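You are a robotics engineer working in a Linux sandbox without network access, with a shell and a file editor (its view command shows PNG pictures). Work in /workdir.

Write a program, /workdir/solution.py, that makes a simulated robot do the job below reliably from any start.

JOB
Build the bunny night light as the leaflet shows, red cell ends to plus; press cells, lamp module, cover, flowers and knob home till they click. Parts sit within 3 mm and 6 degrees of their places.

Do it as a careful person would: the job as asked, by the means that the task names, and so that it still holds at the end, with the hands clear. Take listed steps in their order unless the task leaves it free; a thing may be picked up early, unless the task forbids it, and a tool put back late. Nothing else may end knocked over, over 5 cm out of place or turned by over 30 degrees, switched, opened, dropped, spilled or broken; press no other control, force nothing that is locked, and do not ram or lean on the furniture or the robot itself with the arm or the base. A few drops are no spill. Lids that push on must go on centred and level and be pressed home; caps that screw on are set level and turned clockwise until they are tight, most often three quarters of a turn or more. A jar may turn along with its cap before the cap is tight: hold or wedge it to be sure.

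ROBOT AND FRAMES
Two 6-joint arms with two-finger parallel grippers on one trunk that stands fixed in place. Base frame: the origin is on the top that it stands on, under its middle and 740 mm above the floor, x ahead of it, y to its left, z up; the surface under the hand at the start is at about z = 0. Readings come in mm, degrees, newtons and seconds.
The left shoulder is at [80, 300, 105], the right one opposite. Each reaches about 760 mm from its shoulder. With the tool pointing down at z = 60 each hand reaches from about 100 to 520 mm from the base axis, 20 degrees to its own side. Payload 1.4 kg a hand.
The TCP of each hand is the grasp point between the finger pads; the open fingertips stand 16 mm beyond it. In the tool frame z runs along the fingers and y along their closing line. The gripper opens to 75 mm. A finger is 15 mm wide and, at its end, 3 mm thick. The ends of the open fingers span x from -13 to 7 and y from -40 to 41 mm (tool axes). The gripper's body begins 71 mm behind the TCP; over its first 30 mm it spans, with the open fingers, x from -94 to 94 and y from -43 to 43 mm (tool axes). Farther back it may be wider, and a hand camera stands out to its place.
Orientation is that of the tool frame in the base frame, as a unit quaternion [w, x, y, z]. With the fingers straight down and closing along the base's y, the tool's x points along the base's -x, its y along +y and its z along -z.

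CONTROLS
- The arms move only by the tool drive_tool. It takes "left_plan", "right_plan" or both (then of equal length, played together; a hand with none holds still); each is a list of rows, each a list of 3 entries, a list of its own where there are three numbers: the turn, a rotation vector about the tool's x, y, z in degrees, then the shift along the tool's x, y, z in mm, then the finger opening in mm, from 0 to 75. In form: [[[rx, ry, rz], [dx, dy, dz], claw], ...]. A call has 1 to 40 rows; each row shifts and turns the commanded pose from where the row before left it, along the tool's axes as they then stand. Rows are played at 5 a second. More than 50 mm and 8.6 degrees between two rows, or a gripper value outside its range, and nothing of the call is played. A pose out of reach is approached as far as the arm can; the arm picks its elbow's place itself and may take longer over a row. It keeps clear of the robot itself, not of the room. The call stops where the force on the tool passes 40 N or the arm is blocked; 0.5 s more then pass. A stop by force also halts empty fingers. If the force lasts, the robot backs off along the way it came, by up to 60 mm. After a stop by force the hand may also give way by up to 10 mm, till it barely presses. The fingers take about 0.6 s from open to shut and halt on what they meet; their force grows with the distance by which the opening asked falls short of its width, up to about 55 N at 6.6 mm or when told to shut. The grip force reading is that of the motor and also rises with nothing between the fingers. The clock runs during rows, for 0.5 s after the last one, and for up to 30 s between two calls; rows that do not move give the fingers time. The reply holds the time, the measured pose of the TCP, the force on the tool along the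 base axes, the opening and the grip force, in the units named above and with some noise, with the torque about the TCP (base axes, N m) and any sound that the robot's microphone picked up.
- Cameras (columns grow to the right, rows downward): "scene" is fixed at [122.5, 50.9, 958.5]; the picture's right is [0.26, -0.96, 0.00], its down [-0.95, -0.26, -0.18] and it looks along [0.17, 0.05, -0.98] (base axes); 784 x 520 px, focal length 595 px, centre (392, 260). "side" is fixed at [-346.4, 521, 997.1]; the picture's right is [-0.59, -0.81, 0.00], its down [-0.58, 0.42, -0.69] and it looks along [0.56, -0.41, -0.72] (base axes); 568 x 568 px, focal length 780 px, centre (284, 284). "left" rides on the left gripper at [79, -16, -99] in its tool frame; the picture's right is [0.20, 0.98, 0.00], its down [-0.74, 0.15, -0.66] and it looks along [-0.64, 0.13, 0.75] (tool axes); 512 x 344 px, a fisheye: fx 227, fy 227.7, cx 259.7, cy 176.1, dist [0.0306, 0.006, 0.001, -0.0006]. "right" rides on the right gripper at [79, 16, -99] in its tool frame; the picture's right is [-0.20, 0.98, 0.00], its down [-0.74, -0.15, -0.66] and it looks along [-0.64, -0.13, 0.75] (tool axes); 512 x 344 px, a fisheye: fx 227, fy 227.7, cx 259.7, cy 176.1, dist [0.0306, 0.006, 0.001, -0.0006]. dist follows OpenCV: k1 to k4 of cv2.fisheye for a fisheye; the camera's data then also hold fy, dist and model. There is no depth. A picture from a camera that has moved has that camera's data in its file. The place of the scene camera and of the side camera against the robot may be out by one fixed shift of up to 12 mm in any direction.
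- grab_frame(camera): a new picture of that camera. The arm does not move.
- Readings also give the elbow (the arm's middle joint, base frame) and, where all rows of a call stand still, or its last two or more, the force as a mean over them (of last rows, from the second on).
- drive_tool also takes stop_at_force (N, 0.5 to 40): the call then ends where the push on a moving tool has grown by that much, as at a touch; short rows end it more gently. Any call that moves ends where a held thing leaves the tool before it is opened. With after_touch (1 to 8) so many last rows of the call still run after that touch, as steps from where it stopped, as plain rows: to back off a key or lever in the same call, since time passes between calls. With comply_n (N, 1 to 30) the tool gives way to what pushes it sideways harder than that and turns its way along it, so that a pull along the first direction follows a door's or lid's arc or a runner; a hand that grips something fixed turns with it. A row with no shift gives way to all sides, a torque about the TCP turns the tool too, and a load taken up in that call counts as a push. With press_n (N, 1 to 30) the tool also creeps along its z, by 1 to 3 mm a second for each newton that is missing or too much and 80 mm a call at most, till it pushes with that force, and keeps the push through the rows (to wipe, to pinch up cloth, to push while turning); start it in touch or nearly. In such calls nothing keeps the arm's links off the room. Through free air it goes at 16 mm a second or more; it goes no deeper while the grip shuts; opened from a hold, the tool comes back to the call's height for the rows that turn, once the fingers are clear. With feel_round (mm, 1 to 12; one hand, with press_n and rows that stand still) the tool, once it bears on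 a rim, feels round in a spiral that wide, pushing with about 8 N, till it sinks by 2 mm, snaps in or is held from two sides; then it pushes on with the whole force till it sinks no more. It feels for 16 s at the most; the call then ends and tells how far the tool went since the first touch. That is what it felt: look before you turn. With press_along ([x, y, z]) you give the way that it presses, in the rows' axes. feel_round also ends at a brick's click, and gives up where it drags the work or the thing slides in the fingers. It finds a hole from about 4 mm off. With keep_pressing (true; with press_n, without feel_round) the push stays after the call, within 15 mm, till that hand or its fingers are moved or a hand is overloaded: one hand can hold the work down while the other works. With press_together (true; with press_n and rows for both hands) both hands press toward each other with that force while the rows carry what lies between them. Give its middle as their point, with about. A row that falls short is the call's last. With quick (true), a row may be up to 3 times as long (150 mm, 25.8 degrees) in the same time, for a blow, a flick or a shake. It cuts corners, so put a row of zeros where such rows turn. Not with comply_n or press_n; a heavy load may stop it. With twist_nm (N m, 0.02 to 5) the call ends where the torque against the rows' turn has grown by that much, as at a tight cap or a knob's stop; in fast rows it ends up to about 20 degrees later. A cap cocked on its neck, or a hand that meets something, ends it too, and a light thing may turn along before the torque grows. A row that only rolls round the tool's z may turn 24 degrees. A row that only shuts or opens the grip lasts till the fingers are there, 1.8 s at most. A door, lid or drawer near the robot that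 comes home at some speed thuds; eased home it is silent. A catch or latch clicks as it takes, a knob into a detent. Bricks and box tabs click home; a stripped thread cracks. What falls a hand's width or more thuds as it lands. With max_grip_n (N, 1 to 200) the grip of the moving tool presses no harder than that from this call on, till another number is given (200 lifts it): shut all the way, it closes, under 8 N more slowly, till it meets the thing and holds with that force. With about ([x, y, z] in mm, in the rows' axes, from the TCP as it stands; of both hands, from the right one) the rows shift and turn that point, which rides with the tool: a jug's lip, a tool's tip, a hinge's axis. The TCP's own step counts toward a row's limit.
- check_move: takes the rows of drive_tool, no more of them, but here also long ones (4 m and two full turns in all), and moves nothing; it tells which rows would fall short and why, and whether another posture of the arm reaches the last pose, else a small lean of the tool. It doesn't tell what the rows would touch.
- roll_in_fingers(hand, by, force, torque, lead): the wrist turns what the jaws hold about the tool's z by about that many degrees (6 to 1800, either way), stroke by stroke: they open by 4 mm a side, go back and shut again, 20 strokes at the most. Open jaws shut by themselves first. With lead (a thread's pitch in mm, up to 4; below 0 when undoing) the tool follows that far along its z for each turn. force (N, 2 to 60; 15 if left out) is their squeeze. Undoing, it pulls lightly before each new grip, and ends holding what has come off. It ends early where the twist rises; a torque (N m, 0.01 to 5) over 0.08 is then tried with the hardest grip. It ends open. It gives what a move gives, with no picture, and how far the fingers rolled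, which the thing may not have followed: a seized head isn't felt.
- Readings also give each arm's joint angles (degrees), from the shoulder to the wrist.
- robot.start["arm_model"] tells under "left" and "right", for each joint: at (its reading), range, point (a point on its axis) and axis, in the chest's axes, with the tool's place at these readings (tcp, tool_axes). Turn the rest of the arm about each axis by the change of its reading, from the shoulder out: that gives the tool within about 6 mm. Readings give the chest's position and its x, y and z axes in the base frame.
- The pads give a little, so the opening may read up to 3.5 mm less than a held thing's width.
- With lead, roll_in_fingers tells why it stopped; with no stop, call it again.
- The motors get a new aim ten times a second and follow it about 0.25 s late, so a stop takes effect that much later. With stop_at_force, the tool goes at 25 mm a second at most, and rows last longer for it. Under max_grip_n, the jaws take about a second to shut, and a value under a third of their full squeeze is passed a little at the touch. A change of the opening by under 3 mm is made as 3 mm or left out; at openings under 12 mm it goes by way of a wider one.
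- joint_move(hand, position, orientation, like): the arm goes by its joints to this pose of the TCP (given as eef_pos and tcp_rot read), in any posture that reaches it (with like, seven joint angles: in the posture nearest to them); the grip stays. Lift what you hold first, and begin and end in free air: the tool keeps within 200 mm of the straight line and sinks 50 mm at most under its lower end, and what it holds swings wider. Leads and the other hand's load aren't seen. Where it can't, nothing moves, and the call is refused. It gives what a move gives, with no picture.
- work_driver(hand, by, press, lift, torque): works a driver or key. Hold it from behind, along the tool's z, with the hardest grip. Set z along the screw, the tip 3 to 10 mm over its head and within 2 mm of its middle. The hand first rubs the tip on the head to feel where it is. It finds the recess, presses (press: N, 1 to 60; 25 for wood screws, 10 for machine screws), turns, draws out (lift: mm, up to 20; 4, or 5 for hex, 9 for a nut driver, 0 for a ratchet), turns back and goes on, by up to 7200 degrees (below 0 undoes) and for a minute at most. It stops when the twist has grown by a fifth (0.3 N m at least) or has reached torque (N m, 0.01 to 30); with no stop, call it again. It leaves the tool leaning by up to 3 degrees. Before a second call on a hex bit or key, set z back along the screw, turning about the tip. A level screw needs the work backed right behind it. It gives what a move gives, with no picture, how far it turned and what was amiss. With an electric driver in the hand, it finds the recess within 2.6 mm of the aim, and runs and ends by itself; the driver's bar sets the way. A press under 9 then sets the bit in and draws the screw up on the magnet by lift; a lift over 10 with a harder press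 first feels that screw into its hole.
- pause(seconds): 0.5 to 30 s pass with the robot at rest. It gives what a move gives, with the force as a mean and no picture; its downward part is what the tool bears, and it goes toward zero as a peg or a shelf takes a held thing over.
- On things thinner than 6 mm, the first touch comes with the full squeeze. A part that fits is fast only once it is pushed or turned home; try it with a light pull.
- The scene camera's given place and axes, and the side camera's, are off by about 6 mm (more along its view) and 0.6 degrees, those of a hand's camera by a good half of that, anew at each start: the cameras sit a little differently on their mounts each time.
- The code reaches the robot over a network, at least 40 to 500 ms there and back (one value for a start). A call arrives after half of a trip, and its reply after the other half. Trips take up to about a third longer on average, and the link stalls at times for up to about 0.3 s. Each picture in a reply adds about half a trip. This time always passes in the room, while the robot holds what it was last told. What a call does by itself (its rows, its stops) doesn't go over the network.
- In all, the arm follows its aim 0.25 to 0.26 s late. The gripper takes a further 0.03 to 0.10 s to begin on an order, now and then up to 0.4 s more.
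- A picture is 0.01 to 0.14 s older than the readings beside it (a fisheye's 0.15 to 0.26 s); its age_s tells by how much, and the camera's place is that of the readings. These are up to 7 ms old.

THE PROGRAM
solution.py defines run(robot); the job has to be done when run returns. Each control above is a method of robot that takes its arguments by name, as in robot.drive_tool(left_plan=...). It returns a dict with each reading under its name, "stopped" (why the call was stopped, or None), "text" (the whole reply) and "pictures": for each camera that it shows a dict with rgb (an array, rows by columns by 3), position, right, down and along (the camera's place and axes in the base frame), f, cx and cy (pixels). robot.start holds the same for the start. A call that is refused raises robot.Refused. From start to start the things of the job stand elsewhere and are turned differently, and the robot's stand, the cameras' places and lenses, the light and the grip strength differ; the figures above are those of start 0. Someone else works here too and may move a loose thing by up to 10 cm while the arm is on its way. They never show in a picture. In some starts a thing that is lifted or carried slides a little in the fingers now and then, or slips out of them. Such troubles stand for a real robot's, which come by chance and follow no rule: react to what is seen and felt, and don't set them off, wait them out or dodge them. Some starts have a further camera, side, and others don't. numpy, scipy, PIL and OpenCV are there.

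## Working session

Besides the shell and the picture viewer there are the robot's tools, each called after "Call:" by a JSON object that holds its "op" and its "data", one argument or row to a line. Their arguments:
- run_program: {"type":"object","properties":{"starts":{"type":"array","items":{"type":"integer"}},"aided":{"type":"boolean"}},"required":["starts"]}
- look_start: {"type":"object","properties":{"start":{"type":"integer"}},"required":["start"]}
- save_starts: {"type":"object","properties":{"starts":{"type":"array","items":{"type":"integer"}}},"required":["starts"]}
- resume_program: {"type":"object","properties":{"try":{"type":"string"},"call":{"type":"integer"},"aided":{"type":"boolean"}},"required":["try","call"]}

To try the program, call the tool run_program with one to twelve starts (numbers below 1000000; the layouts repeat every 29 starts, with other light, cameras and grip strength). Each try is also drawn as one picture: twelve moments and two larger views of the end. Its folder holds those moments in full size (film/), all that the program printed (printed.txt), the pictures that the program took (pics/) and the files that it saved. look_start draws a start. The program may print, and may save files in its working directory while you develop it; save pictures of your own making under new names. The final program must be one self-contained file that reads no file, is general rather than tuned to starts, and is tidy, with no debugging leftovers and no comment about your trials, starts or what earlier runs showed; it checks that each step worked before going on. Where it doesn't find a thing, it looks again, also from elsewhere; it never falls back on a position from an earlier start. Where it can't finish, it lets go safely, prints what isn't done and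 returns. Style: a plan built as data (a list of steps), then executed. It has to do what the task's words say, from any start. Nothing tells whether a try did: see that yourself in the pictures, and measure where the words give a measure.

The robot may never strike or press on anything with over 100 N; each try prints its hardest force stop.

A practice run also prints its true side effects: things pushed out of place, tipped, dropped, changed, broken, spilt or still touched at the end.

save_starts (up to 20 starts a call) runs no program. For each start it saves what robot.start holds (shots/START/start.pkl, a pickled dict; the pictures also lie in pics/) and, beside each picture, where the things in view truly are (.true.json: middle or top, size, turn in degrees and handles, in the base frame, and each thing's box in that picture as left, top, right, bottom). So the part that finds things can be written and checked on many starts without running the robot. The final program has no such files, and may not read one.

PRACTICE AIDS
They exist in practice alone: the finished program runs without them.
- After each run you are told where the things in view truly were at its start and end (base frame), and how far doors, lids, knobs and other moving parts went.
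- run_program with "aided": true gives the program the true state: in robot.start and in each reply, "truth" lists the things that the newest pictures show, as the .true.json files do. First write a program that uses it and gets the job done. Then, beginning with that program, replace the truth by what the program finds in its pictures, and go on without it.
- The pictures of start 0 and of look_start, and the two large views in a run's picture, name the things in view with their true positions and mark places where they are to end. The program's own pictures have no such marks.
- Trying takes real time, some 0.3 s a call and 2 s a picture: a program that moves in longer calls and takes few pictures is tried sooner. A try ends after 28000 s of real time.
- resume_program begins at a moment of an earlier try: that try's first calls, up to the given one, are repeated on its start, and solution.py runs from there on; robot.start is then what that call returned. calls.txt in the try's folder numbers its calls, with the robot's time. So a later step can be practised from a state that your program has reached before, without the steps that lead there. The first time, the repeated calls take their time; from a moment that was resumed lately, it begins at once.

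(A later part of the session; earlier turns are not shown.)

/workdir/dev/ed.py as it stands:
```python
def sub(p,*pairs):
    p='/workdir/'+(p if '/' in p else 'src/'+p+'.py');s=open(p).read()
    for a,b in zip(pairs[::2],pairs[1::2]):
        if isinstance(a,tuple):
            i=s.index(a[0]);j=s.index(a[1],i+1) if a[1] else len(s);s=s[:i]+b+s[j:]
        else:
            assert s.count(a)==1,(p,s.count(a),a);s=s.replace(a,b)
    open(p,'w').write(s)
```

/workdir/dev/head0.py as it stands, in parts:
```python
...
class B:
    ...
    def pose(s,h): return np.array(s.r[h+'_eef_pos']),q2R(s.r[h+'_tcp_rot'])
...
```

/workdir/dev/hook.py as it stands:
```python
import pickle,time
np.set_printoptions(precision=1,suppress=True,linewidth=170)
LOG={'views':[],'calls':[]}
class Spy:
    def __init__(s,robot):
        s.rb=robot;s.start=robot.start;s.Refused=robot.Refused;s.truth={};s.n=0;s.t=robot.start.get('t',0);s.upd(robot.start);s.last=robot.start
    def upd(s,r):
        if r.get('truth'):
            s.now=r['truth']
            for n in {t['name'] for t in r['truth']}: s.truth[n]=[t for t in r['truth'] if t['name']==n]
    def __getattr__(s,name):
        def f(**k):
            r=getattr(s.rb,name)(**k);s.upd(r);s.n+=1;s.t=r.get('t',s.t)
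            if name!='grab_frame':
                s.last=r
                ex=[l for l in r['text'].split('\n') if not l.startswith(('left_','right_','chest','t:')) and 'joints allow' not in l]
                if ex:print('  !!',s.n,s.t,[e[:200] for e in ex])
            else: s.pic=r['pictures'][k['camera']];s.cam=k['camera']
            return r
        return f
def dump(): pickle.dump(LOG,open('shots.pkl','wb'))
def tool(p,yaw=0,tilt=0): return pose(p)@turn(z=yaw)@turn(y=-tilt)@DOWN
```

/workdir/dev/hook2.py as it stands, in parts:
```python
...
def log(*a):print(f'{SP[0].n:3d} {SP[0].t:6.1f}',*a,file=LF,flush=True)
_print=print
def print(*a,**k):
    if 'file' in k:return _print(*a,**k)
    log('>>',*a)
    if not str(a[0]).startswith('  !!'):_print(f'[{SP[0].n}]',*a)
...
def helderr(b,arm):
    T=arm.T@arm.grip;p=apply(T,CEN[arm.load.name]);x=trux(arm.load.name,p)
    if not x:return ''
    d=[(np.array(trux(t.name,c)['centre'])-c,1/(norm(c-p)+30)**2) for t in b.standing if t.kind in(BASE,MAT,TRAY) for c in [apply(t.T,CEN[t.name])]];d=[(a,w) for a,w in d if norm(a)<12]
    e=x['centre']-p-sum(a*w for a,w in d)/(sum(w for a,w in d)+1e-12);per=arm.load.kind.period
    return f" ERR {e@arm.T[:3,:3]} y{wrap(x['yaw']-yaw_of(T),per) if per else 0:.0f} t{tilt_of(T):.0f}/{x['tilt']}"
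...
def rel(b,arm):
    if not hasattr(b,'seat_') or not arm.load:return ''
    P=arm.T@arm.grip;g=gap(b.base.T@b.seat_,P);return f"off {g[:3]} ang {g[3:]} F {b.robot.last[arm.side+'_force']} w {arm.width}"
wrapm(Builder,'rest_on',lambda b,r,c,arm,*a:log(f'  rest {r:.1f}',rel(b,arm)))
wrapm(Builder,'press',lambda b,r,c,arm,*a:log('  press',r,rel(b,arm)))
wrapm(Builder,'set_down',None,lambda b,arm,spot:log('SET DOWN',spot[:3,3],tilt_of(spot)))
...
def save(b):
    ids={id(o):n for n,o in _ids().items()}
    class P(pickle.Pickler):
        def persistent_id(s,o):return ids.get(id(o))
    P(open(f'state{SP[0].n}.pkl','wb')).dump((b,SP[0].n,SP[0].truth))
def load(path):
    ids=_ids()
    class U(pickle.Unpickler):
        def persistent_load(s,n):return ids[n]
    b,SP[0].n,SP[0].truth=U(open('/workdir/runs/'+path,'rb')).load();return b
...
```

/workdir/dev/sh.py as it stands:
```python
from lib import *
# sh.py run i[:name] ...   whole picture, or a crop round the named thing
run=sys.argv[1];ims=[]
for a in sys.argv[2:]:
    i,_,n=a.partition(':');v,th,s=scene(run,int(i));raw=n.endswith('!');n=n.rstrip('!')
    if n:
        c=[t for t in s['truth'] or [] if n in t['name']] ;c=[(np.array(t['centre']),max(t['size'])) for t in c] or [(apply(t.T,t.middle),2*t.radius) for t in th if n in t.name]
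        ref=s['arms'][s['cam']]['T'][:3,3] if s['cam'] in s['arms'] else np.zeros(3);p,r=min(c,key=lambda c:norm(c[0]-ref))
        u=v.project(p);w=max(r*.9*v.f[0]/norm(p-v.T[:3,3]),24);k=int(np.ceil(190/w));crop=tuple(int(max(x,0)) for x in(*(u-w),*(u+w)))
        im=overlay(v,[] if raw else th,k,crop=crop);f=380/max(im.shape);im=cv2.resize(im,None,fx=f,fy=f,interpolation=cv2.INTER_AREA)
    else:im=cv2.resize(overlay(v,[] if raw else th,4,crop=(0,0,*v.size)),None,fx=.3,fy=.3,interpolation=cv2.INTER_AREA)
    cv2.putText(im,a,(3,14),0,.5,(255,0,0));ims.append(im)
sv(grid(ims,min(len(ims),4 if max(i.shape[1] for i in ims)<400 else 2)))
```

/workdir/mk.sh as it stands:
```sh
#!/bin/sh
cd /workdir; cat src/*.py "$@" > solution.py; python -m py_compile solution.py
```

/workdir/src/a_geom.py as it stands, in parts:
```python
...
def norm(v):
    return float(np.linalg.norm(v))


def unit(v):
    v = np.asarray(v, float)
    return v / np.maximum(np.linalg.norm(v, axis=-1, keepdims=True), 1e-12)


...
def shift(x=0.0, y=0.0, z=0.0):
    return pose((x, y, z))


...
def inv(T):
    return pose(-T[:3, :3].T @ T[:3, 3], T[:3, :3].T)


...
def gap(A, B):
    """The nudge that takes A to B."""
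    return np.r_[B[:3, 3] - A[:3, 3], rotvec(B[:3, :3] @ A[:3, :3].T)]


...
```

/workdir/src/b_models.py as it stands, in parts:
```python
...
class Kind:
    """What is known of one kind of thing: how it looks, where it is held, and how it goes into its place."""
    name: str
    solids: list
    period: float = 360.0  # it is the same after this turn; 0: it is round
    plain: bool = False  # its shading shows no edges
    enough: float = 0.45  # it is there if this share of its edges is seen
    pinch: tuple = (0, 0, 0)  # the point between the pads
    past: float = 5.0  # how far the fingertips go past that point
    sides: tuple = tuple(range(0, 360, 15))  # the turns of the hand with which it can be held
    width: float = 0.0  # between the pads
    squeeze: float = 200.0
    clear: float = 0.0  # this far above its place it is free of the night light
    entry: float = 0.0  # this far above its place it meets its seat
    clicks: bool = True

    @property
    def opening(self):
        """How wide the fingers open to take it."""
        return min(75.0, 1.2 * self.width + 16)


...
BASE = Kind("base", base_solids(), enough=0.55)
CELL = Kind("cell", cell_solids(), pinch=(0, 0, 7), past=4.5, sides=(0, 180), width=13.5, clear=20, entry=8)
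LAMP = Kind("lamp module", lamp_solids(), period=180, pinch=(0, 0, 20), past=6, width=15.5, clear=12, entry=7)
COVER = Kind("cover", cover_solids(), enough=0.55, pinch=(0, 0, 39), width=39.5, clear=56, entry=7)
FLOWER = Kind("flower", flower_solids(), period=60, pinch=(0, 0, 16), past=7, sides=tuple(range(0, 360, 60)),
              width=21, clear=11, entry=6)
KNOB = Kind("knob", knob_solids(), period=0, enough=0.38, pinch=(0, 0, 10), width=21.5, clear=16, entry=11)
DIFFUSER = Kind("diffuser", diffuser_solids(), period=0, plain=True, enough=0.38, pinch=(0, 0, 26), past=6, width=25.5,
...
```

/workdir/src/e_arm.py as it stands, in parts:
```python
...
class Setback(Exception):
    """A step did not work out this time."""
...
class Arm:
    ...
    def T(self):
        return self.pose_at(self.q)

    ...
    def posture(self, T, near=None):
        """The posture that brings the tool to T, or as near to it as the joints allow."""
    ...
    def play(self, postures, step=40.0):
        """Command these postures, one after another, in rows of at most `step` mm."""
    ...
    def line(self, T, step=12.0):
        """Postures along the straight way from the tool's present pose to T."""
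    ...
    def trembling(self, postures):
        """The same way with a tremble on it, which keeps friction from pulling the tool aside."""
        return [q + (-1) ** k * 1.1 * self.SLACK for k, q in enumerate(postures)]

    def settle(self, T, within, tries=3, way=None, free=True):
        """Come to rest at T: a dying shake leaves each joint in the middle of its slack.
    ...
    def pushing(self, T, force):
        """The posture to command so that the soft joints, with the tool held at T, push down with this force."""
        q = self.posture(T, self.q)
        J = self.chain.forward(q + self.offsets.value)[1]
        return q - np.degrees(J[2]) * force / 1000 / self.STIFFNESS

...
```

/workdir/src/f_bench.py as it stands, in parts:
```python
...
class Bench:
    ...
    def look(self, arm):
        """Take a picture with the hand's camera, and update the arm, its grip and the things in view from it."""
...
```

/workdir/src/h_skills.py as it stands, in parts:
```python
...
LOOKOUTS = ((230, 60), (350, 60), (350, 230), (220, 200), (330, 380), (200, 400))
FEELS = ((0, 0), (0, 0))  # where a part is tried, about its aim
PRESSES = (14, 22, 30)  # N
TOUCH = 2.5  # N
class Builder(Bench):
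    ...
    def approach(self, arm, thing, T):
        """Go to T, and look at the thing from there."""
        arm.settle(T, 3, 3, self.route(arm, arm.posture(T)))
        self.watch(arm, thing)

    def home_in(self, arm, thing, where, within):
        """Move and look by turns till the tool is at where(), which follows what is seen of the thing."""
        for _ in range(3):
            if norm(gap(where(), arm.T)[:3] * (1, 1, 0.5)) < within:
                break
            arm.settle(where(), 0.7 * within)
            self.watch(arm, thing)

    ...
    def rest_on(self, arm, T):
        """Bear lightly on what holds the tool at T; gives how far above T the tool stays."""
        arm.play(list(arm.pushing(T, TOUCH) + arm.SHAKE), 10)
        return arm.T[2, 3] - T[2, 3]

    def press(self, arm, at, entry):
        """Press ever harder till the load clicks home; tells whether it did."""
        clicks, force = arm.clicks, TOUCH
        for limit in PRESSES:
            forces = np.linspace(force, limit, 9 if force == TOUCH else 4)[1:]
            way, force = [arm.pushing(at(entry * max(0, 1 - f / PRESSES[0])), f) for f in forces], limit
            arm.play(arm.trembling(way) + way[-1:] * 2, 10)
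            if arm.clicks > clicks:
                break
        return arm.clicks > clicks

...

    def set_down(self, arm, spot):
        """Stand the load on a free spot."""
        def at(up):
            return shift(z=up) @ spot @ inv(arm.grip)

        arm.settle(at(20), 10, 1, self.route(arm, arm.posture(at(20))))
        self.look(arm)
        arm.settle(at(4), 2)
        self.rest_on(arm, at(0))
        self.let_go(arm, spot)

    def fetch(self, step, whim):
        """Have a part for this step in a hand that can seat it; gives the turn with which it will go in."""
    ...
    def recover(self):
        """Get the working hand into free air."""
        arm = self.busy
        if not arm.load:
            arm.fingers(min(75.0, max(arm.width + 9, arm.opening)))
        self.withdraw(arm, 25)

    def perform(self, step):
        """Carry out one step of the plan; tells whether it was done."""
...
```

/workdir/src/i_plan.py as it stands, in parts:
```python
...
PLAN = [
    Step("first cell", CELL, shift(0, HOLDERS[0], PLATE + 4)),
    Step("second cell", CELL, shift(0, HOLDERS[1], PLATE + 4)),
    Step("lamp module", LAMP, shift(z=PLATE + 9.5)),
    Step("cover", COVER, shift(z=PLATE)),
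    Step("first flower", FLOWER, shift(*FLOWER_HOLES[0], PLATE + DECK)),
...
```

Call:
{"op": "run_program", "data": {
  "starts": [7],
  "aided": true
}}

```text
start 7: the program ran to its end; ended at 304 s after 109 calls; force stops 0; side effects: nl knob is still touched; picture: runs/018_start7/film.png
truly, at the start (base frame, mm): night light base middle [260.0, 7.0, 29.0], turned 105.0 degrees; yellow diffuser middle [387.0, -229.0, 27.0], turned -81.0 degrees; hollow bunny shade middle [273.0, 186.0, 47.0], turned 101.0 degrees; battery cell middle [296.0, -139.0, 16.0], turned -83.0 degrees; battery cell middle [340.0, -134.0, 16.0], turned -83.0 degrees; lamp module middle [322.0, -232.0, 25.0], turned -83.0 degrees; green lamp cover middle [385.0, 254.0, 32.0], turned -83.0 degrees; wooden dimmer knob middle [396.0, -163.0, 18.0], turned -83.0 degrees; pink flower peg middle [447.0, -116.0, 16.0], turned -83.0 degrees; pink flower peg middle [453.0, -171.0, 16.0], turned -83.0 degrees; pink flower peg middle [460.0, -226.0, 16.0], turned -83.0 degrees; night light cover board middle [336.0, 248.0, 5.0], turned -83.0 degrees; night light fittings board middle [377.0, -185.0, 6.0], turned -83.0 degrees; night light leaflet middle [628.0, 36.0, 133.0], turned -90.0 degrees
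truly, at the end (base frame, mm): night light base middle [260.0, 8.0, 29.0], turned 105.0 degrees; yellow diffuser middle [387.0, -229.0, 27.0], turned -81.0 degrees; hollow bunny shade middle [273.0, 186.0, 47.0], turned 101.0 degrees; battery cell middle [296.0, -139.0, 16.0], turned -83.0 degrees; battery cell middle [340.0, -134.0, 16.0], turned -83.0 degrees; lamp module middle [322.0, -232.0, 25.0], turned -83.0 degrees; green lamp cover middle [260.0, 8.0, 37.0], turned 105.0 degrees; wooden dimmer knob middle [282.0, 61.0, 73.0], turned 86.0 degrees; pink flower peg middle [447.0, -116.0, 16.0], turned -83.0 degrees; pink flower peg middle [453.0, -171.0, 16.0], turned -83.0 degrees; pink flower peg middle [460.0, -226.0, 16.0], turned -83.0 degrees; night light cover board middle [336.0, 248.0, 5.0], turned -83.0 degrees; night light fittings board middle [377.0, -185.0, 6.0], turned -83.0 degrees; night light leaflet middle [628.0, 36.0, 133.0], turned -90.0 degrees
saved 67
r3 f1 (2.2, 0) [ 1.1 -1.4 10.5] -> [ 1.5 -1.  10.5]
r3 f1 (0, 2.2) [-2.   1.2  5.7] -> [-2.3  0.7  6.1]
r3 f1 (-2.2, 0) [-2.4  0.2 10.5] -> [-3.3  2.4 10.5]
r3 f1 (0, -2.2) [-0.8 -2.9 10.9] -> [-1.1 -0.7  8.3]
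 ERR [ 0.6 -0.3  0.3] y0 t0/1
r5 f2 (2.2, 0) [ 1.7 -1.4 10. ] -> [ 1.1 -0.8  9.7]
r5 f2 (0, 2.2) [-1.2 -0.5  7.2] -> [-1.3  0.5  5.6]
r5 f2 (-2.2, 0) [-2.4 -1.5  9.9] -> [-2.7  0.4  5.6]
r5 f2 (0, -2.2) [-1.1 -3.7 10. ] -> [-2.3 -2.1 10.3]
 ERR [ 0.3  0.3 -0.3] y0 t0/2
```

```bash
cd /workdir && sed -n '1,3p;64,70p' runs/018_start7/calls.txt | cut -c1-150; ls runs/018_start7; cat > dev/e8.py <<'EOF'
def _run(robot):
    b=load('018_start7/state67.pkl');arm=b.busy;kind=arm.load.kind
    def now():return gap(b.base.T@b.seat_,arm.T@arm.grip)[:3]
    def A(at):b.rest_on(arm,at(11))
    def B(at):
        arm.settle(at(9.5),0,free=False);m=now();b.rest_on(arm,at(11));return m
    def C(at):
        arm.play(arm.trembling([arm.posture(at(u),arm.q) for u in np.linspace(14.5,7,16)])+list(arm.posture(at(7),arm.q)+arm.SHAKE[4:]))
    def D(at):
        arm.play([arm.posture(at(u),arm.q)+(-1)**k*1.5*arm.SLACK for k,u in enumerate(np.linspace(13.5,7,16))]+list(arm.posture(at(7),arm.q)+arm.SHAKE[2:]))
    for f in(A,B,C,D):
        for aside in((0,0),(1.5,0),(0,1.5),(-1.5,0),(0,-1.5),(2,-2)):
            def at(up):return shift(*aside,up)@b.base.T@b.seat_@inv(arm.grip)
            arm.settle(at(14.5),.5,2);a=now();m=f(at);_print(f.__name__,aside,a,m,'->',now())
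            arm.play(arm.trembling([arm.posture(at(u),arm.q) for u in np.linspace(now()[2],17,4)]),8)
    b.look(arm);_print(helderr(b,arm))
EOF
./mk.sh dev/hook.py dev/hook2.py dev/e8.py
```

```text
1 3.6 s drive_tool
2 6.8 s drive_tool
3 7.0 s grab_frame
64 170.0 s grab_frame
65 172.9 s drive_tool
66 175.3 s drive_tool
67 175.4 s grab_frame
68 178.4 s drive_tool
69 180.8 s drive_tool
70 183.5 s drive_tool
calls.txt
film
film.png
log.txt
pics
printed.txt
shots.pkl
solution.py
state67.pkl
```

Call:
{"op": "resume_program", "data": {
  "try": "018_start7",
  "call": 67,
  "aided": true
}}

```text
start 7: the program ran to its end; ended at 447 s after 102 calls; force stops 0; side effects: nl knob is still touched; picture: runs/019_start7/film.png
truly, at the start (base frame, mm): night light base middle [260.0, 7.0, 29.0], turned 105.0 degrees; yellow diffuser middle [387.0, -229.0, 27.0], turned -81.0 degrees; hollow bunny shade middle [273.0, 186.0, 47.0], turned 101.0 degrees; battery cell middle [296.0, -139.0, 16.0], turned -83.0 degrees; battery cell middle [340.0, -134.0, 16.0], turned -83.0 degrees; lamp module middle [322.0, -232.0, 25.0], turned -83.0 degrees; green lamp cover middle [385.0, 254.0, 32.0], turned -83.0 degrees; wooden dimmer knob middle [396.0, -163.0, 18.0], turned -83.0 degrees; pink flower peg middle [447.0, -116.0, 16.0], turned -83.0 degrees; pink flower peg middle [453.0, -171.0, 16.0], turned -83.0 degrees; pink flower peg middle [460.0, -226.0, 16.0], turned -83.0 degrees; night light cover board middle [336.0, 248.0, 5.0], turned -83.0 degrees; night light fittings board middle [377.0, -185.0, 6.0], turned -83.0 degrees; night light leaflet middle [628.0, 36.0, 133.0], turned -90.0 degrees
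truly, at the end (base frame, mm): night light base middle [260.0, 7.0, 29.0], turned 105.0 degrees; yellow diffuser middle [387.0, -229.0, 27.0], turned -81.0 degrees; hollow bunny shade middle [273.0, 186.0, 47.0], turned 101.0 degrees; battery cell middle [296.0, -139.0, 16.0], turned -83.0 degrees; battery cell middle [340.0, -134.0, 16.0], turned -83.0 degrees; lamp module middle [322.0, -232.0, 25.0], turned -83.0 degrees; green lamp cover middle [260.0, 7.0, 37.0], turned 105.0 degrees; wooden dimmer knob middle [285.0, 61.0, 71.0], turned 88.0 degrees; pink flower peg middle [447.0, -116.0, 16.0], turned -83.0 degrees; pink flower peg middle [453.0, -171.0, 16.0], turned -83.0 degrees; pink flower peg middle [460.0, -226.0, 16.0], turned -83.0 degrees; night light cover board middle [336.0, 248.0, 5.0], turned -83.0 degrees; night light fittings board middle [377.0, -185.0, 6.0], turned -83.0 degrees; night light leaflet middle [628.0, 36.0, 133.0], turned -90.0 degrees
A (0, 0) [ 0.4  0.5 16.2] None -> [-1.4 -0.2  4.8]
A (1.5, 0) [ 1.  -1.4 13. ] None -> [ 1.  -2.  10.8]
A (0, 1.5) [ 0.7  0.4 13.3] None -> [-1.8 -0.5  3.8]
A (-1.5, 0) [-1.8 -0.5 15.7] None -> [-2.2 -0.8 10.6]
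A (0, -1.5) [-0.2 -2.  14.8] None -> [-0.8 -2.7 10.5]
A (2, -2) [ 2.7 -1.6 13.9] None -> [ 1.2 -2.9 10.3]
B (0, 0) [-0.5 -1.4 12.1] [ 0.4 -0.3 10.9] -> [-1.2 -0.1  6. ]
B (1.5, 0) [ 1.8 -0.3 12.7] [ 1.7 -0.4 10.9] -> [ 0.7 -0.1 10.5]
B (0, 1.5) [-0.2  0.9 13.5] [ 1.   1.2 10.5] -> [ 0.2  1.5 10.4]
B (-1.5, 0) [-1.3 -0.1 14.4] [-1.3 -0.7  7.2] -> [-1.5 -0.2  3.6]
B (0, -1.5) [-0.6 -2.7 14.5] [-0.2 -1.4 11.1] -> [-1.5 -1.1  8.4]
B (2, -2) [ 1.9 -1.7 14.8] [ 1.4 -2.7 10.8] -> [ 1.6 -3.2 10.5]
C (0, 0) [ 0.6  0.4 13.6] None -> [-0.4 -0.1  6.9]
C (1.5, 0) [ 0.9  0.3 12.2] None -> [ 3.   0.  10.4]
C (0, 1.5) [ 0.3  2.  15.4] None -> [0.2 0.4 9.9]
C (-1.5, 0) [-0.5  0.2 14.6] None -> [-1.3  0.6  9.8]
C (0, -1.5) [-1.2 -1.5 13.8] None -> [ 0.  -0.6 10. ]
C (2, -2) [ 2.3 -2.1 14.5] None -> [ 2.  -1.  10.4]
D (0, 0) [ 0.3 -0.1 15.3] None -> [-0.5 -0.5  6. ]
D (1.5, 0) [ 1.3  0.5 14.2] None -> [ 2.8  0.1 10.4]
D (0, 1.5) [-0.5  0.8 13.8] None -> [-0.2  0.8  9.9]
D (-1.5, 0) [-0.9  0.9 15.5] None -> [-0.6  0.4 10.1]
D (0, -1.5) [-0.4 -1.1 15.6] None -> [ 0.1 -0.2  9.6]
D (2, -2) [ 1.7 -2.3 14.1] None -> [ 3.1 -2.5 10.3]
 ERR [-0.2 -0.3 -0.2] y0 t0/3
```

```bash
cd /workdir/dev && cat > /tmp/p.py <<'EOF'
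from ed import *
sub('h_skills',
'FEELS = ((0, 0), (0, 0))  # where a part is tried, about its aim\n',
'FEELS = [0.55 * k ** 0.5 * np.array([np.cos(2.4 * k), np.sin(2.4 * k)]) for k in range(20)]  # a spiral about a seat\n',
('    def press(self','    def set_down'),
'''    def press(self, arm, T, height):
        """Press ever harder toward T, from this far above it, till the load clicks home."""
        clicks, force = arm.clicks, TOUCH
        for limit in PRESSES:
            forces = np.linspace(force, limit, 9 if force == TOUCH else 4)[1:]
            way, force = [arm.pushing(shift(z=height * max(0, 1 - f / PRESSES[0])) @ T, f) for f in forces], limit
            arm.play(arm.trembling(way) + way[-1:] * 2, 10)
            if arm.clicks > clicks:
                break

    def sink(self, arm, T, height):
        """Let the load down lightly toward T, from this far above it, till it is in or stops; gives where it got to."""
        aim = height
        while True:
            before, height = height, aim + self.rest_on(arm, shift(z=aim) @ T)
            if height < arm.load.kind.sunk or height > before - 1.5:
                return height
            aim = max(height - 2, 0)

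    def feel_in(self, arm, T, asides):
        """Try the load at these places about T till it is in; tells whether it is."""
        kind = arm.load.kind
        height = kind.entry
        for aside in asides:
            above = shift(*aside, height + 3) @ T
            arm.settle(above, 0.6, 2, arm.trembling(arm.line(above, 3)), free=height >= kind.entry)
            height = self.sink(arm, shift(*aside) @ T, height)
            if height < kind.sunk:
                return True
            if height > kind.entry - 3:
                height = max(height, kind.entry)
        return False

    def insert(self, arm, seat):
        """Bring the load home in its seat on the base."""
        kind, asides = arm.load.kind, itertools.cycle(FEELS)

        def at(up):
            return shift(z=up) @ self.base.T @ seat @ inv(arm.grip)

        T = at(kind.clear + 8)
        if kind is COVER:  # it hides the base from the hand's camera
            beside = [pose(s * unit(T[:3, 1] * (1, 1, 0))) @ T for s in (-100, 100)]
            T = min(beside, key=lambda T: norm(T[:3, 3] - arm.chain.points[0]))
        self.approach(arm, self.base, T)
        for _ in range(4):
            self.home_in(arm, self.base, lambda: at(kind.clear), 1.0)
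            clicks = arm.clicks
            if self.feel_in(arm, at(0), itertools.islice(asides, 5)):
                x, y, height = gap(at(0), arm.T)[:3]
                home = shift(x / 2, y / 2) @ at(0)
                if kind.clicks and arm.clicks == clicks:
                    self.press(arm, home, height)
                if arm.clicks > clicks or not kind.clicks:
                    self.rest_on(arm, home)
                    return
            arm.play(arm.trembling([arm.q] + arm.line(at(kind.clear + 4), 4)), 10)
        self.regrip = kind not in (LAMP, FLOWER)
        raise Setback("the %s would not go home" % kind.name)

''')
sub('b_models',
'    clicks: bool = True\n','    sunk: float = 2.5  # and under this height it has found its way in\n    clicks: bool = True\n',
'clear=20, entry=8)','clear=20, entry=8, sunk=7.5)',
'clear=12, entry=7)','clear=12, entry=7, sunk=9)',
'clear=56, entry=7)','clear=56, entry=7, sunk=6)',
'clear=11, entry=6)','clear=12, entry=7, sunk=8.5)',
'clear=16, entry=11)','clear=16, entry=11, sunk=8.6)')
sub('dev/hook2.py',"lambda b,r,c,arm,*a:log('  press',r,rel(b,arm)))","lambda b,r,c,arm,*a:log('  press',arm.clicks>c,rel(b,arm)),lambda b,arm,*a:arm.clicks)")
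EOF
python /tmp/p.py 2>&1 || PYTHONPATH=. python /tmp/p.py; cd ..; cat > dev/e9.py <<'EOF'
def hover(b,step):
    for k in range(4):
        try:
            if k:b.recover()
            seat=step.seat@b.fetch(step,0);arm=b.busy;b.seat_=seat;T=shift(z=step.kind.clear+8)@b.base.T@seat@inv(arm.grip);b.approach(arm,b.base,T)
            b.home_in(arm,b.base,lambda:shift(z=step.kind.clear)@b.base.T@b.seat_@inv(arm.grip),1);save(b);_print('saved',SP[0].n);return
        except Setback as e:print(e)
def trials(b,offs):
    arm=b.busy;kind=arm.load.kind
    for o in offs:
        def at(up):return shift(*o,up)@b.base.T@b.seat_@inv(arm.grip)
        b.home_in(arm,b.base,lambda:at(kind.clear),1);log('TRIAL',o)
        t=SP[0].t;r=b.feel_in(arm,at(0),FEELS[:10]);_print(kind.name,o,r,round(SP[0].t-t))
        arm.play(arm.trembling([arm.q] + arm.line(at(kind.clear + 4), 4)), 10)
def _run(robot):
    b=load('018_start7/state67.pkl');b.perform(PLAN[7])
    hover(b,PLAN[8]);trials(b,((1.5,0),(-1,1),(-.5,-1.5)));b.perform(PLAN[8])
    hover(b,PLAN[9]);trials(b,((2,0),(-1,1.7),(-1,-1.7)));b.perform(PLAN[9])
EOF
./mk.sh dev/hook.py dev/hook2.py dev/e9.py
```

```text
Traceback (most recent call last):
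  File "/tmp/p.py", line 1, in <module>
    from ed import *
ModuleNotFoundError: No module named 'ed'
```

Call:
{"op": "resume_program", "data": {
  "try": "018_start7",
  "call": 67,
  "aided": true
}}

```text
start 7: the program ran to its end; ended at 1647 s after 606 calls; force stops 0; side effects: nl bunny is still touched; picture: runs/020_start7/film.png
truly, at the start (base frame, mm): night light base middle [260.0, 7.0, 29.0], turned 105.0 degrees; yellow diffuser middle [387.0, -229.0, 27.0], turned -81.0 degrees; hollow bunny shade middle [273.0, 186.0, 47.0], turned 101.0 degrees; battery cell middle [296.0, -139.0, 16.0], turned -83.0 degrees; battery cell middle [340.0, -134.0, 16.0], turned -83.0 degrees; lamp module middle [322.0, -232.0, 25.0], turned -83.0 degrees; green lamp cover middle [385.0, 254.0, 32.0], turned -83.0 degrees; wooden dimmer knob middle [396.0, -163.0, 18.0], turned -83.0 degrees; pink flower peg middle [447.0, -116.0, 16.0], turned -83.0 degrees; pink flower peg middle [453.0, -171.0, 16.0], turned -83.0 degrees; pink flower peg middle [460.0, -226.0, 16.0], turned -83.0 degrees; night light cover board middle [336.0, 248.0, 5.0], turned -83.0 degrees; night light fittings board middle [377.0, -185.0, 6.0], turned -83.0 degrees; night light leaflet middle [628.0, 36.0, 133.0], turned -90.0 degrees
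truly, at the end (base frame, mm): night light base middle [260.0, 7.0, 29.0], turned 105.0 degrees; yellow diffuser middle [264.0, 7.0, 72.0], turned 72.0 degrees; hollow bunny shade middle [266.0, 0.0, 133.0], turned 104.0 degrees; battery cell middle [296.0, -139.0, 16.0], turned -83.0 degrees; battery cell middle [340.0, -134.0, 16.0], turned -83.0 degrees; lamp module middle [322.0, -232.0, 25.0], turned -83.0 degrees; green lamp cover middle [260.0, 7.0, 37.0], turned 105.0 degrees; wooden dimmer knob middle [281.0, 62.0, 56.0], turned -122.0 degrees; pink flower peg middle [447.0, -116.0, 16.0], turned -83.0 degrees; pink flower peg middle [453.0, -171.0, 16.0], turned -83.0 degrees; pink flower peg middle [460.0, -226.0, 16.0], turned -83.0 degrees; night light fittings board middle [377.0, -185.0, 6.0], turned -83.0 degrees; night light cover board middle [336.0, 248.0, 5.0], turned -83.0 degrees; night light leaflet middle [628.0, 36.0, 133.0], turned -90.0 degrees
saved 107
diffuser (1.5, 0) True 40
diffuser (-1, 1) False 74
diffuser (-0.5, -1.5) True 45
saved 211
bunny (2, 0) True 38
bunny (-1, 1.7) False 67
bunny (-1, -1.7) False 72
[386] bunny: the bunny would not go home
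[475] bunny: the bunny would not go home
[575] bunny: the bunny would not go home
[673] bunny: the bunny would not go home
```

```bash
cd /workdir && cut -c1-170 runs/020_start7/log.txt | sed 's/ang \[[^]]*\]//' | head -120
```

```text
 67  175.4 INSERT base [258.1   6.8  29.1] y105 t0 TRUE [260   7  29] y105 t0
 69  184.5   look#0 r j [-0.4  0.2 -0.9] fitt100 mat100 base85 bunn82 | held 0.76/46 ERR [ 0.5 -0.4  0.1] y0 t0/0
 73  192.4   look#1 r j [-0.   0.2  0. ] mat100 base81 bunn81 | held 0.76/45 ERR [ 1.5 -0.4  0.8] y0 t0/0
 77  200.2   look#2 r j [ 0.4 -0.1  0.2] mat100 base82 bunn82 | held 0.73/45 ERR [1.  0.  0.1] y0 t0/0
 81  208.1   look#3 r j [ 0.6 -0.6 -0.2] mat100 base81 bunn93 | held 0.76/46 ERR [ 1.  -0.8  0.6] y0 t0/0
 84  216.3   rest -0.5 off [-0.2 -2.2 10.5]  F [-1.5, -0.7, 0.9] w 20.4
 87  224.4   rest -5.3 off [ 0.4 -1.2  5.7]  F [-1.4, -0.3, -0.8] w 20.4
 89  229.9 >>   !! 89 229.9 ['heard: snap']
 89  229.9   press True off [ 0.3 -3.  -3.7]  F [0.6, 0.8, 20.5] w 20.4
 90  233.7   rest 0.3 off [ 0.5 -0.7  0.3]  F [0.1, -0.1, 0.1] w 20.4
 92  235.9 DONE knob [278.9  61.8  55.5] y-45 t0 TRUE [281  62  56] y-122 t0 | base [258.    6.7  29. ] y105 t0 TRUE [260   7  29] y105 t0
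 92  235.9 PICK right effort 0 tool [-0. -0. -1.] diffuser [ 385.1 -231.    26.5] y1 t0 TRUE [ 387 -229   27] y-81 t0
 94  241.9   look#4 r j [-0.7  0.3  1.2] fitt100 cell86 lamp98 flow84 flow84 flow85 diff100 
 96  245.3   look#5 r j [ 0.3 -0.6  0.2] fitt100 cell86 lamp99 flow64 flow74 flow79 diff89 
 98  249.3   picked w 25.0 grip err [ 0.3 -0.1 -0.2  0.1  0.1  0.2]
100  255.7   look#6 r j [ 0.6 -0.2 -0.4] fitt70 mat100 base80 | held 0.80/45 ERR [-0.5 -0.1  0.6] y0 t0/0
103  261.3   look#7 r j [-0.9  0.3 -0.1] fitt66 mat100 base78 | held 0.88/43 ERR [-0.8 -0.4  0.6] y0 t0/0
107  269.2   look#8 r j [0.  0.5 0. ] fitt73 mat99 base79 | held 0.88/43 ERR [-0.  -0.2  1.2] y0 t0/0
110  274.7   look#9 r j [ 0.1 -0.4 -0.2] fitt82 mat99 base78 | held 0.79/43 ERR [ 0.  -0.4  0.6] y0 t0/0
110  274.7 TRIAL (1.5, 0)
112  280.7   rest -0.2 off [ 1.6  0.  13.3]  F [0.6, 0.5, 1.8] w 25.0
115  288.6   rest 0.5 off [ 1.7  0.2 14. ]  F [0.2, -0.7, 3.6] w 25.0
118  296.5   rest -0.2 off [ 1.4 -0.3 13.9]  F [0.5, -0.8, 1.4] w 25.0
121  304.4   rest 0.2 off [ 3.3  2.5 14. ]  F [0.7, 0.3, 2.1] w 25.0
123  309.8   rest -1.5 off [ 0.1  0.5 12.5]  F [-1.5, -0.7, -0.6] w 25.0
124  312.2   rest -7.0 off [-0.8 -1.   3.5]  F [-0.7, -0.6, -0.6] w 25.0
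125  314.9   rest -1.4 off [-0.6  0.1  0.2]  F [-0.5, 0.2, 0.5] w 25.0
129  322.1   look#10 r j [-0.1 -0.3 -0.3] fitt85 mat100 base79 | held 0.88/43 ERR [-0.4 -0.8 -0.2] y0 t0/0
129  322.1 TRIAL (-1, 1)
132  330.5   rest 0.0 off [-0.2  3.5 13.5]  F [0.5, 0.4, 2.1] w 25.0
135  338.4   rest 0.1 off [-1.9  2.4 13.6]  F [-0.6, -0.6, 1.5] w 24.7
138  346.2   rest -0.2 off [-0.5  0.9 13.3]  F [-1.2, -0.1, 1.6] w 24.7
141  354.1   rest -0.3 off [ 0.   1.7 13.2]  F [-0.4, 0.3, 3.0] w 24.7
144  362.0   rest -0.0 off [-1.4  2.3 13.5]  F [-0.1, 0.1, 1.8] w 24.7
147  369.9   rest -0.2 off [ 0.3  2.2 13.3]  F [-1.0, -0.9, 1.7] w 24.7
150  377.8   rest -0.3 off [-1.6  3.6 13.2]  F [0.1, -0.7, 2.0] w 24.7
152  383.2   rest -0.6 off [-1.1  0.8 12.9]  F [0.3, 1.1, 1.5] w 24.7
154  388.7   rest -0.4 off [ 0.1  1.8 13.1]  F [-1.0, -2.2, 0.0] w 24.7
157  396.5   rest -0.1 off [-2.2  2.6 13.4]  F [0.4, -0.4, 0.7] w 24.7
161  403.2   look#11 r j [-0.7  0.4 -0.2] fitt47 mat98 base80 | held 0.74/42 ERR [-1.  -0.1 -0.1] y0 t0/2
161  403.2 TRIAL (-0.5, -1.5)
164  411.5   rest -1.7 off [-0.4  0.5 11.8]  F [0.5, -1.3, 1.7] w 24.7
165  413.9   rest 1.6 off [-1.1  1.  11.4]  F [0.3, -0.5, 1.8] w 24.7
168  421.8   rest -1.4 off [ 0.3  0.7 12.1]  F [0.3, 0.2, 1.6] w 24.7
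170  427.2   rest -1.2 off [-0.8 -2.1 12.3]  F [0.3, 0.0, 4.3] w 24.7
173  435.1   rest -1.3 off [-0.1  0.5 12.2]  F [-0.3, 0.7, 3.1] w 24.7
176  443.0   rest -2.2 off [-1.3 -0.4 11.3]  F [-0.8, -0.5, -0.1] w 24.7
177  445.4   rest -4.8 off [-1.7 -0.3  4.5]  F [0.4, 1.0, -0.5] w 24.7
178  448.1   rest -3.0 off [-1.4 -0.6 -0.5]  F [-1.1, -0.5, 0.8] w 24.7
179  450.3 INSERT base [258.3   6.4  29. ] y105 t0 TRUE [260   7  29] y105 t0
181  453.7   look#12 r j [-0.2  0.1 -0. ] fitt50 mat100 base79 | held 0.95/44 ERR [ 0.3  0.5 -0.1] y0 t2/2 GRIP [-1.3 -0.2 -1.   0.1 -1.8 -0. ]
184  459.3   look#13 r j [-0.   0.   0.2] fitt100 mat100 base87 | held 0.88/42 ERR [-0.1  0.4  0.2] y0 t0/1
187  467.5   rest -6.0 off [-0.6 -1.   7.5]  F [0.9, -0.7, -0.2] w 24.7
188  470.1   rest -4.8 off [-0.6 -0.2  0.7]  F [-0.5, -0.6, -1.5] w 24.7
189  472.6   rest 0.1 off [-0.8  1.   0.1]  F [-0.4, 0.3, 0.7] w 24.7
192  475.0   look#14 r j [0.4 0.3 0. ] fitt100 mat100 base84 diff94 
192  475.0 DONE diffuser [258.3   6.3  63.5] y105 t0 TRUE [260   8  64] y28 t0 | base [258.3   6.2  29. ] y105 t0 TRUE [260   7  29] y105 t0
192  475.0 PICK left effort 9 tool [ 0.  0. -1.] bunny [271.6 185.7  47.7] y101 t0 TRUE [273 186  47] y101 t0
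195  492.5   look#15 l j [-0.7  0.8 -1.1] mat100 base86 bunn82 
197  496.7   look#16 l j [ 0.7  0.1 -0.5] mat98 bunn60 
197  496.7   find bunny [270.2 186.   47.5] y98 t0 TRUE [273 186  47] y101 t0 seen 0.60
199  499.7   look#17 l j [-0.   0.  -0.1] mat98 bunn65 
201  504.1   picked w 42.7 grip err [ 1.  -0.   0.4  0.1  0.3  0.3]
203  508.9   look#18 l j [-1.2 -1.4 -1.2] fitt98 mat100 base84 | held 0.63/81 ERR [ 1.6  1.7 -1.2] y6 t1/2 GRIP [-1.1  0.   1.7 -0.3  1.4  2.4]
207  516.9   look#19 l j [ 0.1  0.5 -0.4] fitt97 mat100 base88 | held 0.62/79 ERR [ 1.9  1.9 -0.7] y5 t0/1
211  524.8   look#20 l j [ 0.2  0.2 -0. ] fitt97 mat100 base87 | held 0.56/78 ERR [ 1.2  1.8 -0.7] y6 t0/1
213  527.8   look#21 l j [-0.6 -0.3  0.1] fitt100 mat100 base87 | held 0.59/79 ERR [ 1.4  1.5 -1.3] y5 t0/1
215  530.9   look#22 l j [-0.2 -0.   0.1] fitt100 mat100 base89 | held 0.60/78 ERR [ 1.7  1.7 -1.5] y5 t0/1
215  530.9 TRIAL (2, 0)
218  539.4   rest -4.6 off [ 1.  -0.6 16.4]  F [-0.3, 2.0, -2.2] w 42.7
219  542.0   rest -0.9 off [ 1.4 -0.2 13.4]  F [-0.8, -0.1, -0.1] w 42.7
220  544.4   rest 2.2 off [ 1.1  0.3 13.6]  F [0.9, -0.6, 0.7] w 42.7
222  549.9   rest -0.1 off [ 1.3 -0.2 13.5]  F [1.4, -0.4, 0.5] w 42.7
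224  555.3   rest 0.3 off [ 1.7 -0.5 13.8]  F [0.4, 0.3, -1.1] w 42.7
226  560.8   rest -0.2 off [ 1.4  0.5 13.6]  F [0.0, 0.7, 0.4] w 42.7
228  566.2   rest -6.2 off [ 0.4 -0.1  7.4]  F [-1.3, 1.1, -1.3] w 42.7
229  568.9   rest -5.0 off [0.9 0.7 0.5]  F [-0.3, -0.4, -0.3] w 42.7
234  579.0   look#23 l j [-0.1 -0.2 -0.5] fitt100 mat100 base87 | held 0.58/78 ERR [ 1.8  1.4 -0.8] y6 t0/1
238  586.8   look#24 l j [-0.1  0.1 -0.2] fitt100 mat100 base87 | held 0.58/76 ERR [ 1.7  1.2 -1.3] y6 t0/1
242  594.7   look#25 l j [ 0.1 -0.4 -0.1] fitt100 mat100 base86 | held 0.66/76 ERR [ 1.7  1.2 -0.8] y6 t0/1
242  594.7 TRIAL (-1, 1.7)
245  603.2   rest 2.2 off [ 0.9  1.  23.2]  F [1.0, -2.3, 4.2] w 42.7
248  611.1   rest -2.7 off [-2.1  1.6 20.4]  F [-1.6, 0.4, -0.9] w 42.7
249  613.5   rest -3.1 off [-0.7 -0.3 15.4]  F [0.2, -0.5, 0.0] w 42.7
250  616.0   rest -1.4 off [-2.9  1.8 12. ]  F [-1.1, 0.6, -1.4] w 42.7
251  618.4   rest 1.8 off [-2.6  1.1 11.7]  F [-0.3, -0.2, 1.4] w 42.7
253  623.8   rest 0.6 off [-1.6  0.9 12.3]  F [-1.0, 1.1, 0.5] w 42.7
255  629.3   rest 0.2 off [-2.2  1.7 12.5]  F [1.2, -1.6, 2.5] w 42.7
257  634.8   rest 0.2 off [-3.5  1.8 12.7]  F [-0.3, -0.3, 2.6] w 42.7
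259  640.2   rest -0.1 off [-2.5  0.9 12.6]  F [0.3, -0.5, 1.5] w 42.7
261  645.6   rest -0.1 off [-0.7  1.2 12.6]  F [-0.4, -0.7, 1.9] w 42.7
263  651.1   rest -0.4 off [-1.2 -1.6 12.1]  F [0.3, -0.4, 1.7] w 42.7
265  656.5   rest 0.1 off [-1.2  1.7 12.3]  F [0.1, -0.6, 1.1] w 42.7
267  662.0   rest 0.6 off [-4.3  2.3 12.9]  F [-0.3, 0.7, 2.7] w 42.7
272  671.5   look#26 l j [-0.4  0.  -0.5] fitt100 mat99 base84 | held 0.47/80 ERR [ 1.8  1.2 -1.1] y6 t0/1
274  674.5   look#27 l j [-0.1 -0.1 -0. ] fitt100 mat100 base83 | held 0.57/83 ERR [ 2.1  1.5 -0.6] y6 t0/2
274  674.5 TRIAL (-1, -1.7)
277  683.0   rest 3.9 off [-1.2 -1.1 24.9]  F [0.3, -0.9, 4.3] w 42.7
280  690.9   rest -0.1 off [-0.5 -1.9 24.7]  F [-0.9, 0.5, 0.5] w 42.7
282  696.3   rest -0.0 off [-0.4 -3.  24.7]  F [-0.8, -1.1, 4.1] w 42.7
285  704.2   rest 0.2 off [-0.1 -2.5 24.9]  F [0.1, 0.0, 2.0] w 42.7
288  712.1   rest 0.2 off [-1.5 -2.2 25.2]  F [1.4, -0.9, 0.8] w 42.7
291  719.9   rest -0.1 off [-0.2 -4.1 25. ]  F [-0.3, 0.0, 0.9] w 42.7
294  727.8   rest 0.1 off [-1.6 -1.4 25.1]  F [-0.1, 0.3, 0.8] w 42.7
296  733.3   rest -0.4 off [-1.8 -2.5 24.8]  F [-0.3, 1.7, 1.5] w 42.7
298  738.7   rest -0.1 off [ 1.4 -2.1 24.7]  F [-0.1, -0.3, 0.4] w 42.7
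301  746.6   rest 0.4 off [-2.1 -1.4 25.1]  F [0.8, -1.0, 1.6] w 42.7
302  748.0 INSERT base [258.4   6.4  29. ] y105 t0 TRUE [260   7  29] y105 t0
304  751.4   look#28 l j [-0.1  0.2 -0.6] fitt100 mat100 base87 | held 0.62/76 ERR [ 1.4  1.9 -1.3] y7 t0/1
308  759.2   look#29 l j [-0.1 -0.2  0.1] fitt100 mat100 base86 | held 0.53/79 ERR [ 1.9  1.1 -0.9] y6 t0/1
311  767.8   rest 3.3 off [ 3.2 -0.1 24.3]  F [1.5, -1.2, 3.9] w 42.7
314  775.6   rest 0.7 off [ 0.7 -0.8 25. ]  F [1.1, -0.7, 4.0] w 42.7
317  783.5   rest 0.0 off [ 1.6 -1.4 25. ]  F [0.5, -0.8, 0.6] w 42.7
319  789.0   rest 0.1 off [ 1.1 -0.3 25.2]  F [-0.5, 0.2, 1.4] w 42.7
322  796.9   rest 0.5 off [-0.2 -0.7 25.7]  F [0.0, 0.1, 0.7] w 42.7
327  805.8   look#30 l j [ 0.5  0.3 -0.4] fitt100 mat99 base87 | held 0.59/79 ERR [ 1.4  1.4 -1.3] y7 t0/1
329  808.8   look#31 l j [-0.4 -0.3  0.2] fitt100 mat100 base87 | held 0.58/79 ERR [ 1.1  1.6 -1.2] y6 t0/1
332  817.4   rest 3.7 off [ 3.8 -0.2 24.7]  F [1.2, -0.2, 4.2] w 42.7
335  825.4   rest 0.5 off [ 0.4  0.6 25.1]  F [-0.7, 2.5, -1.2] w 42.7
338  833.3   rest 0.1 off [ 0.3 -2.  25.2]  F [0.9, -0.3, 1.2] w 42.7
```

```bash
cd /workdir/dev && python sh.py 020 15 16 17 18 28 '28:!'
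```

```text
(no output)
```

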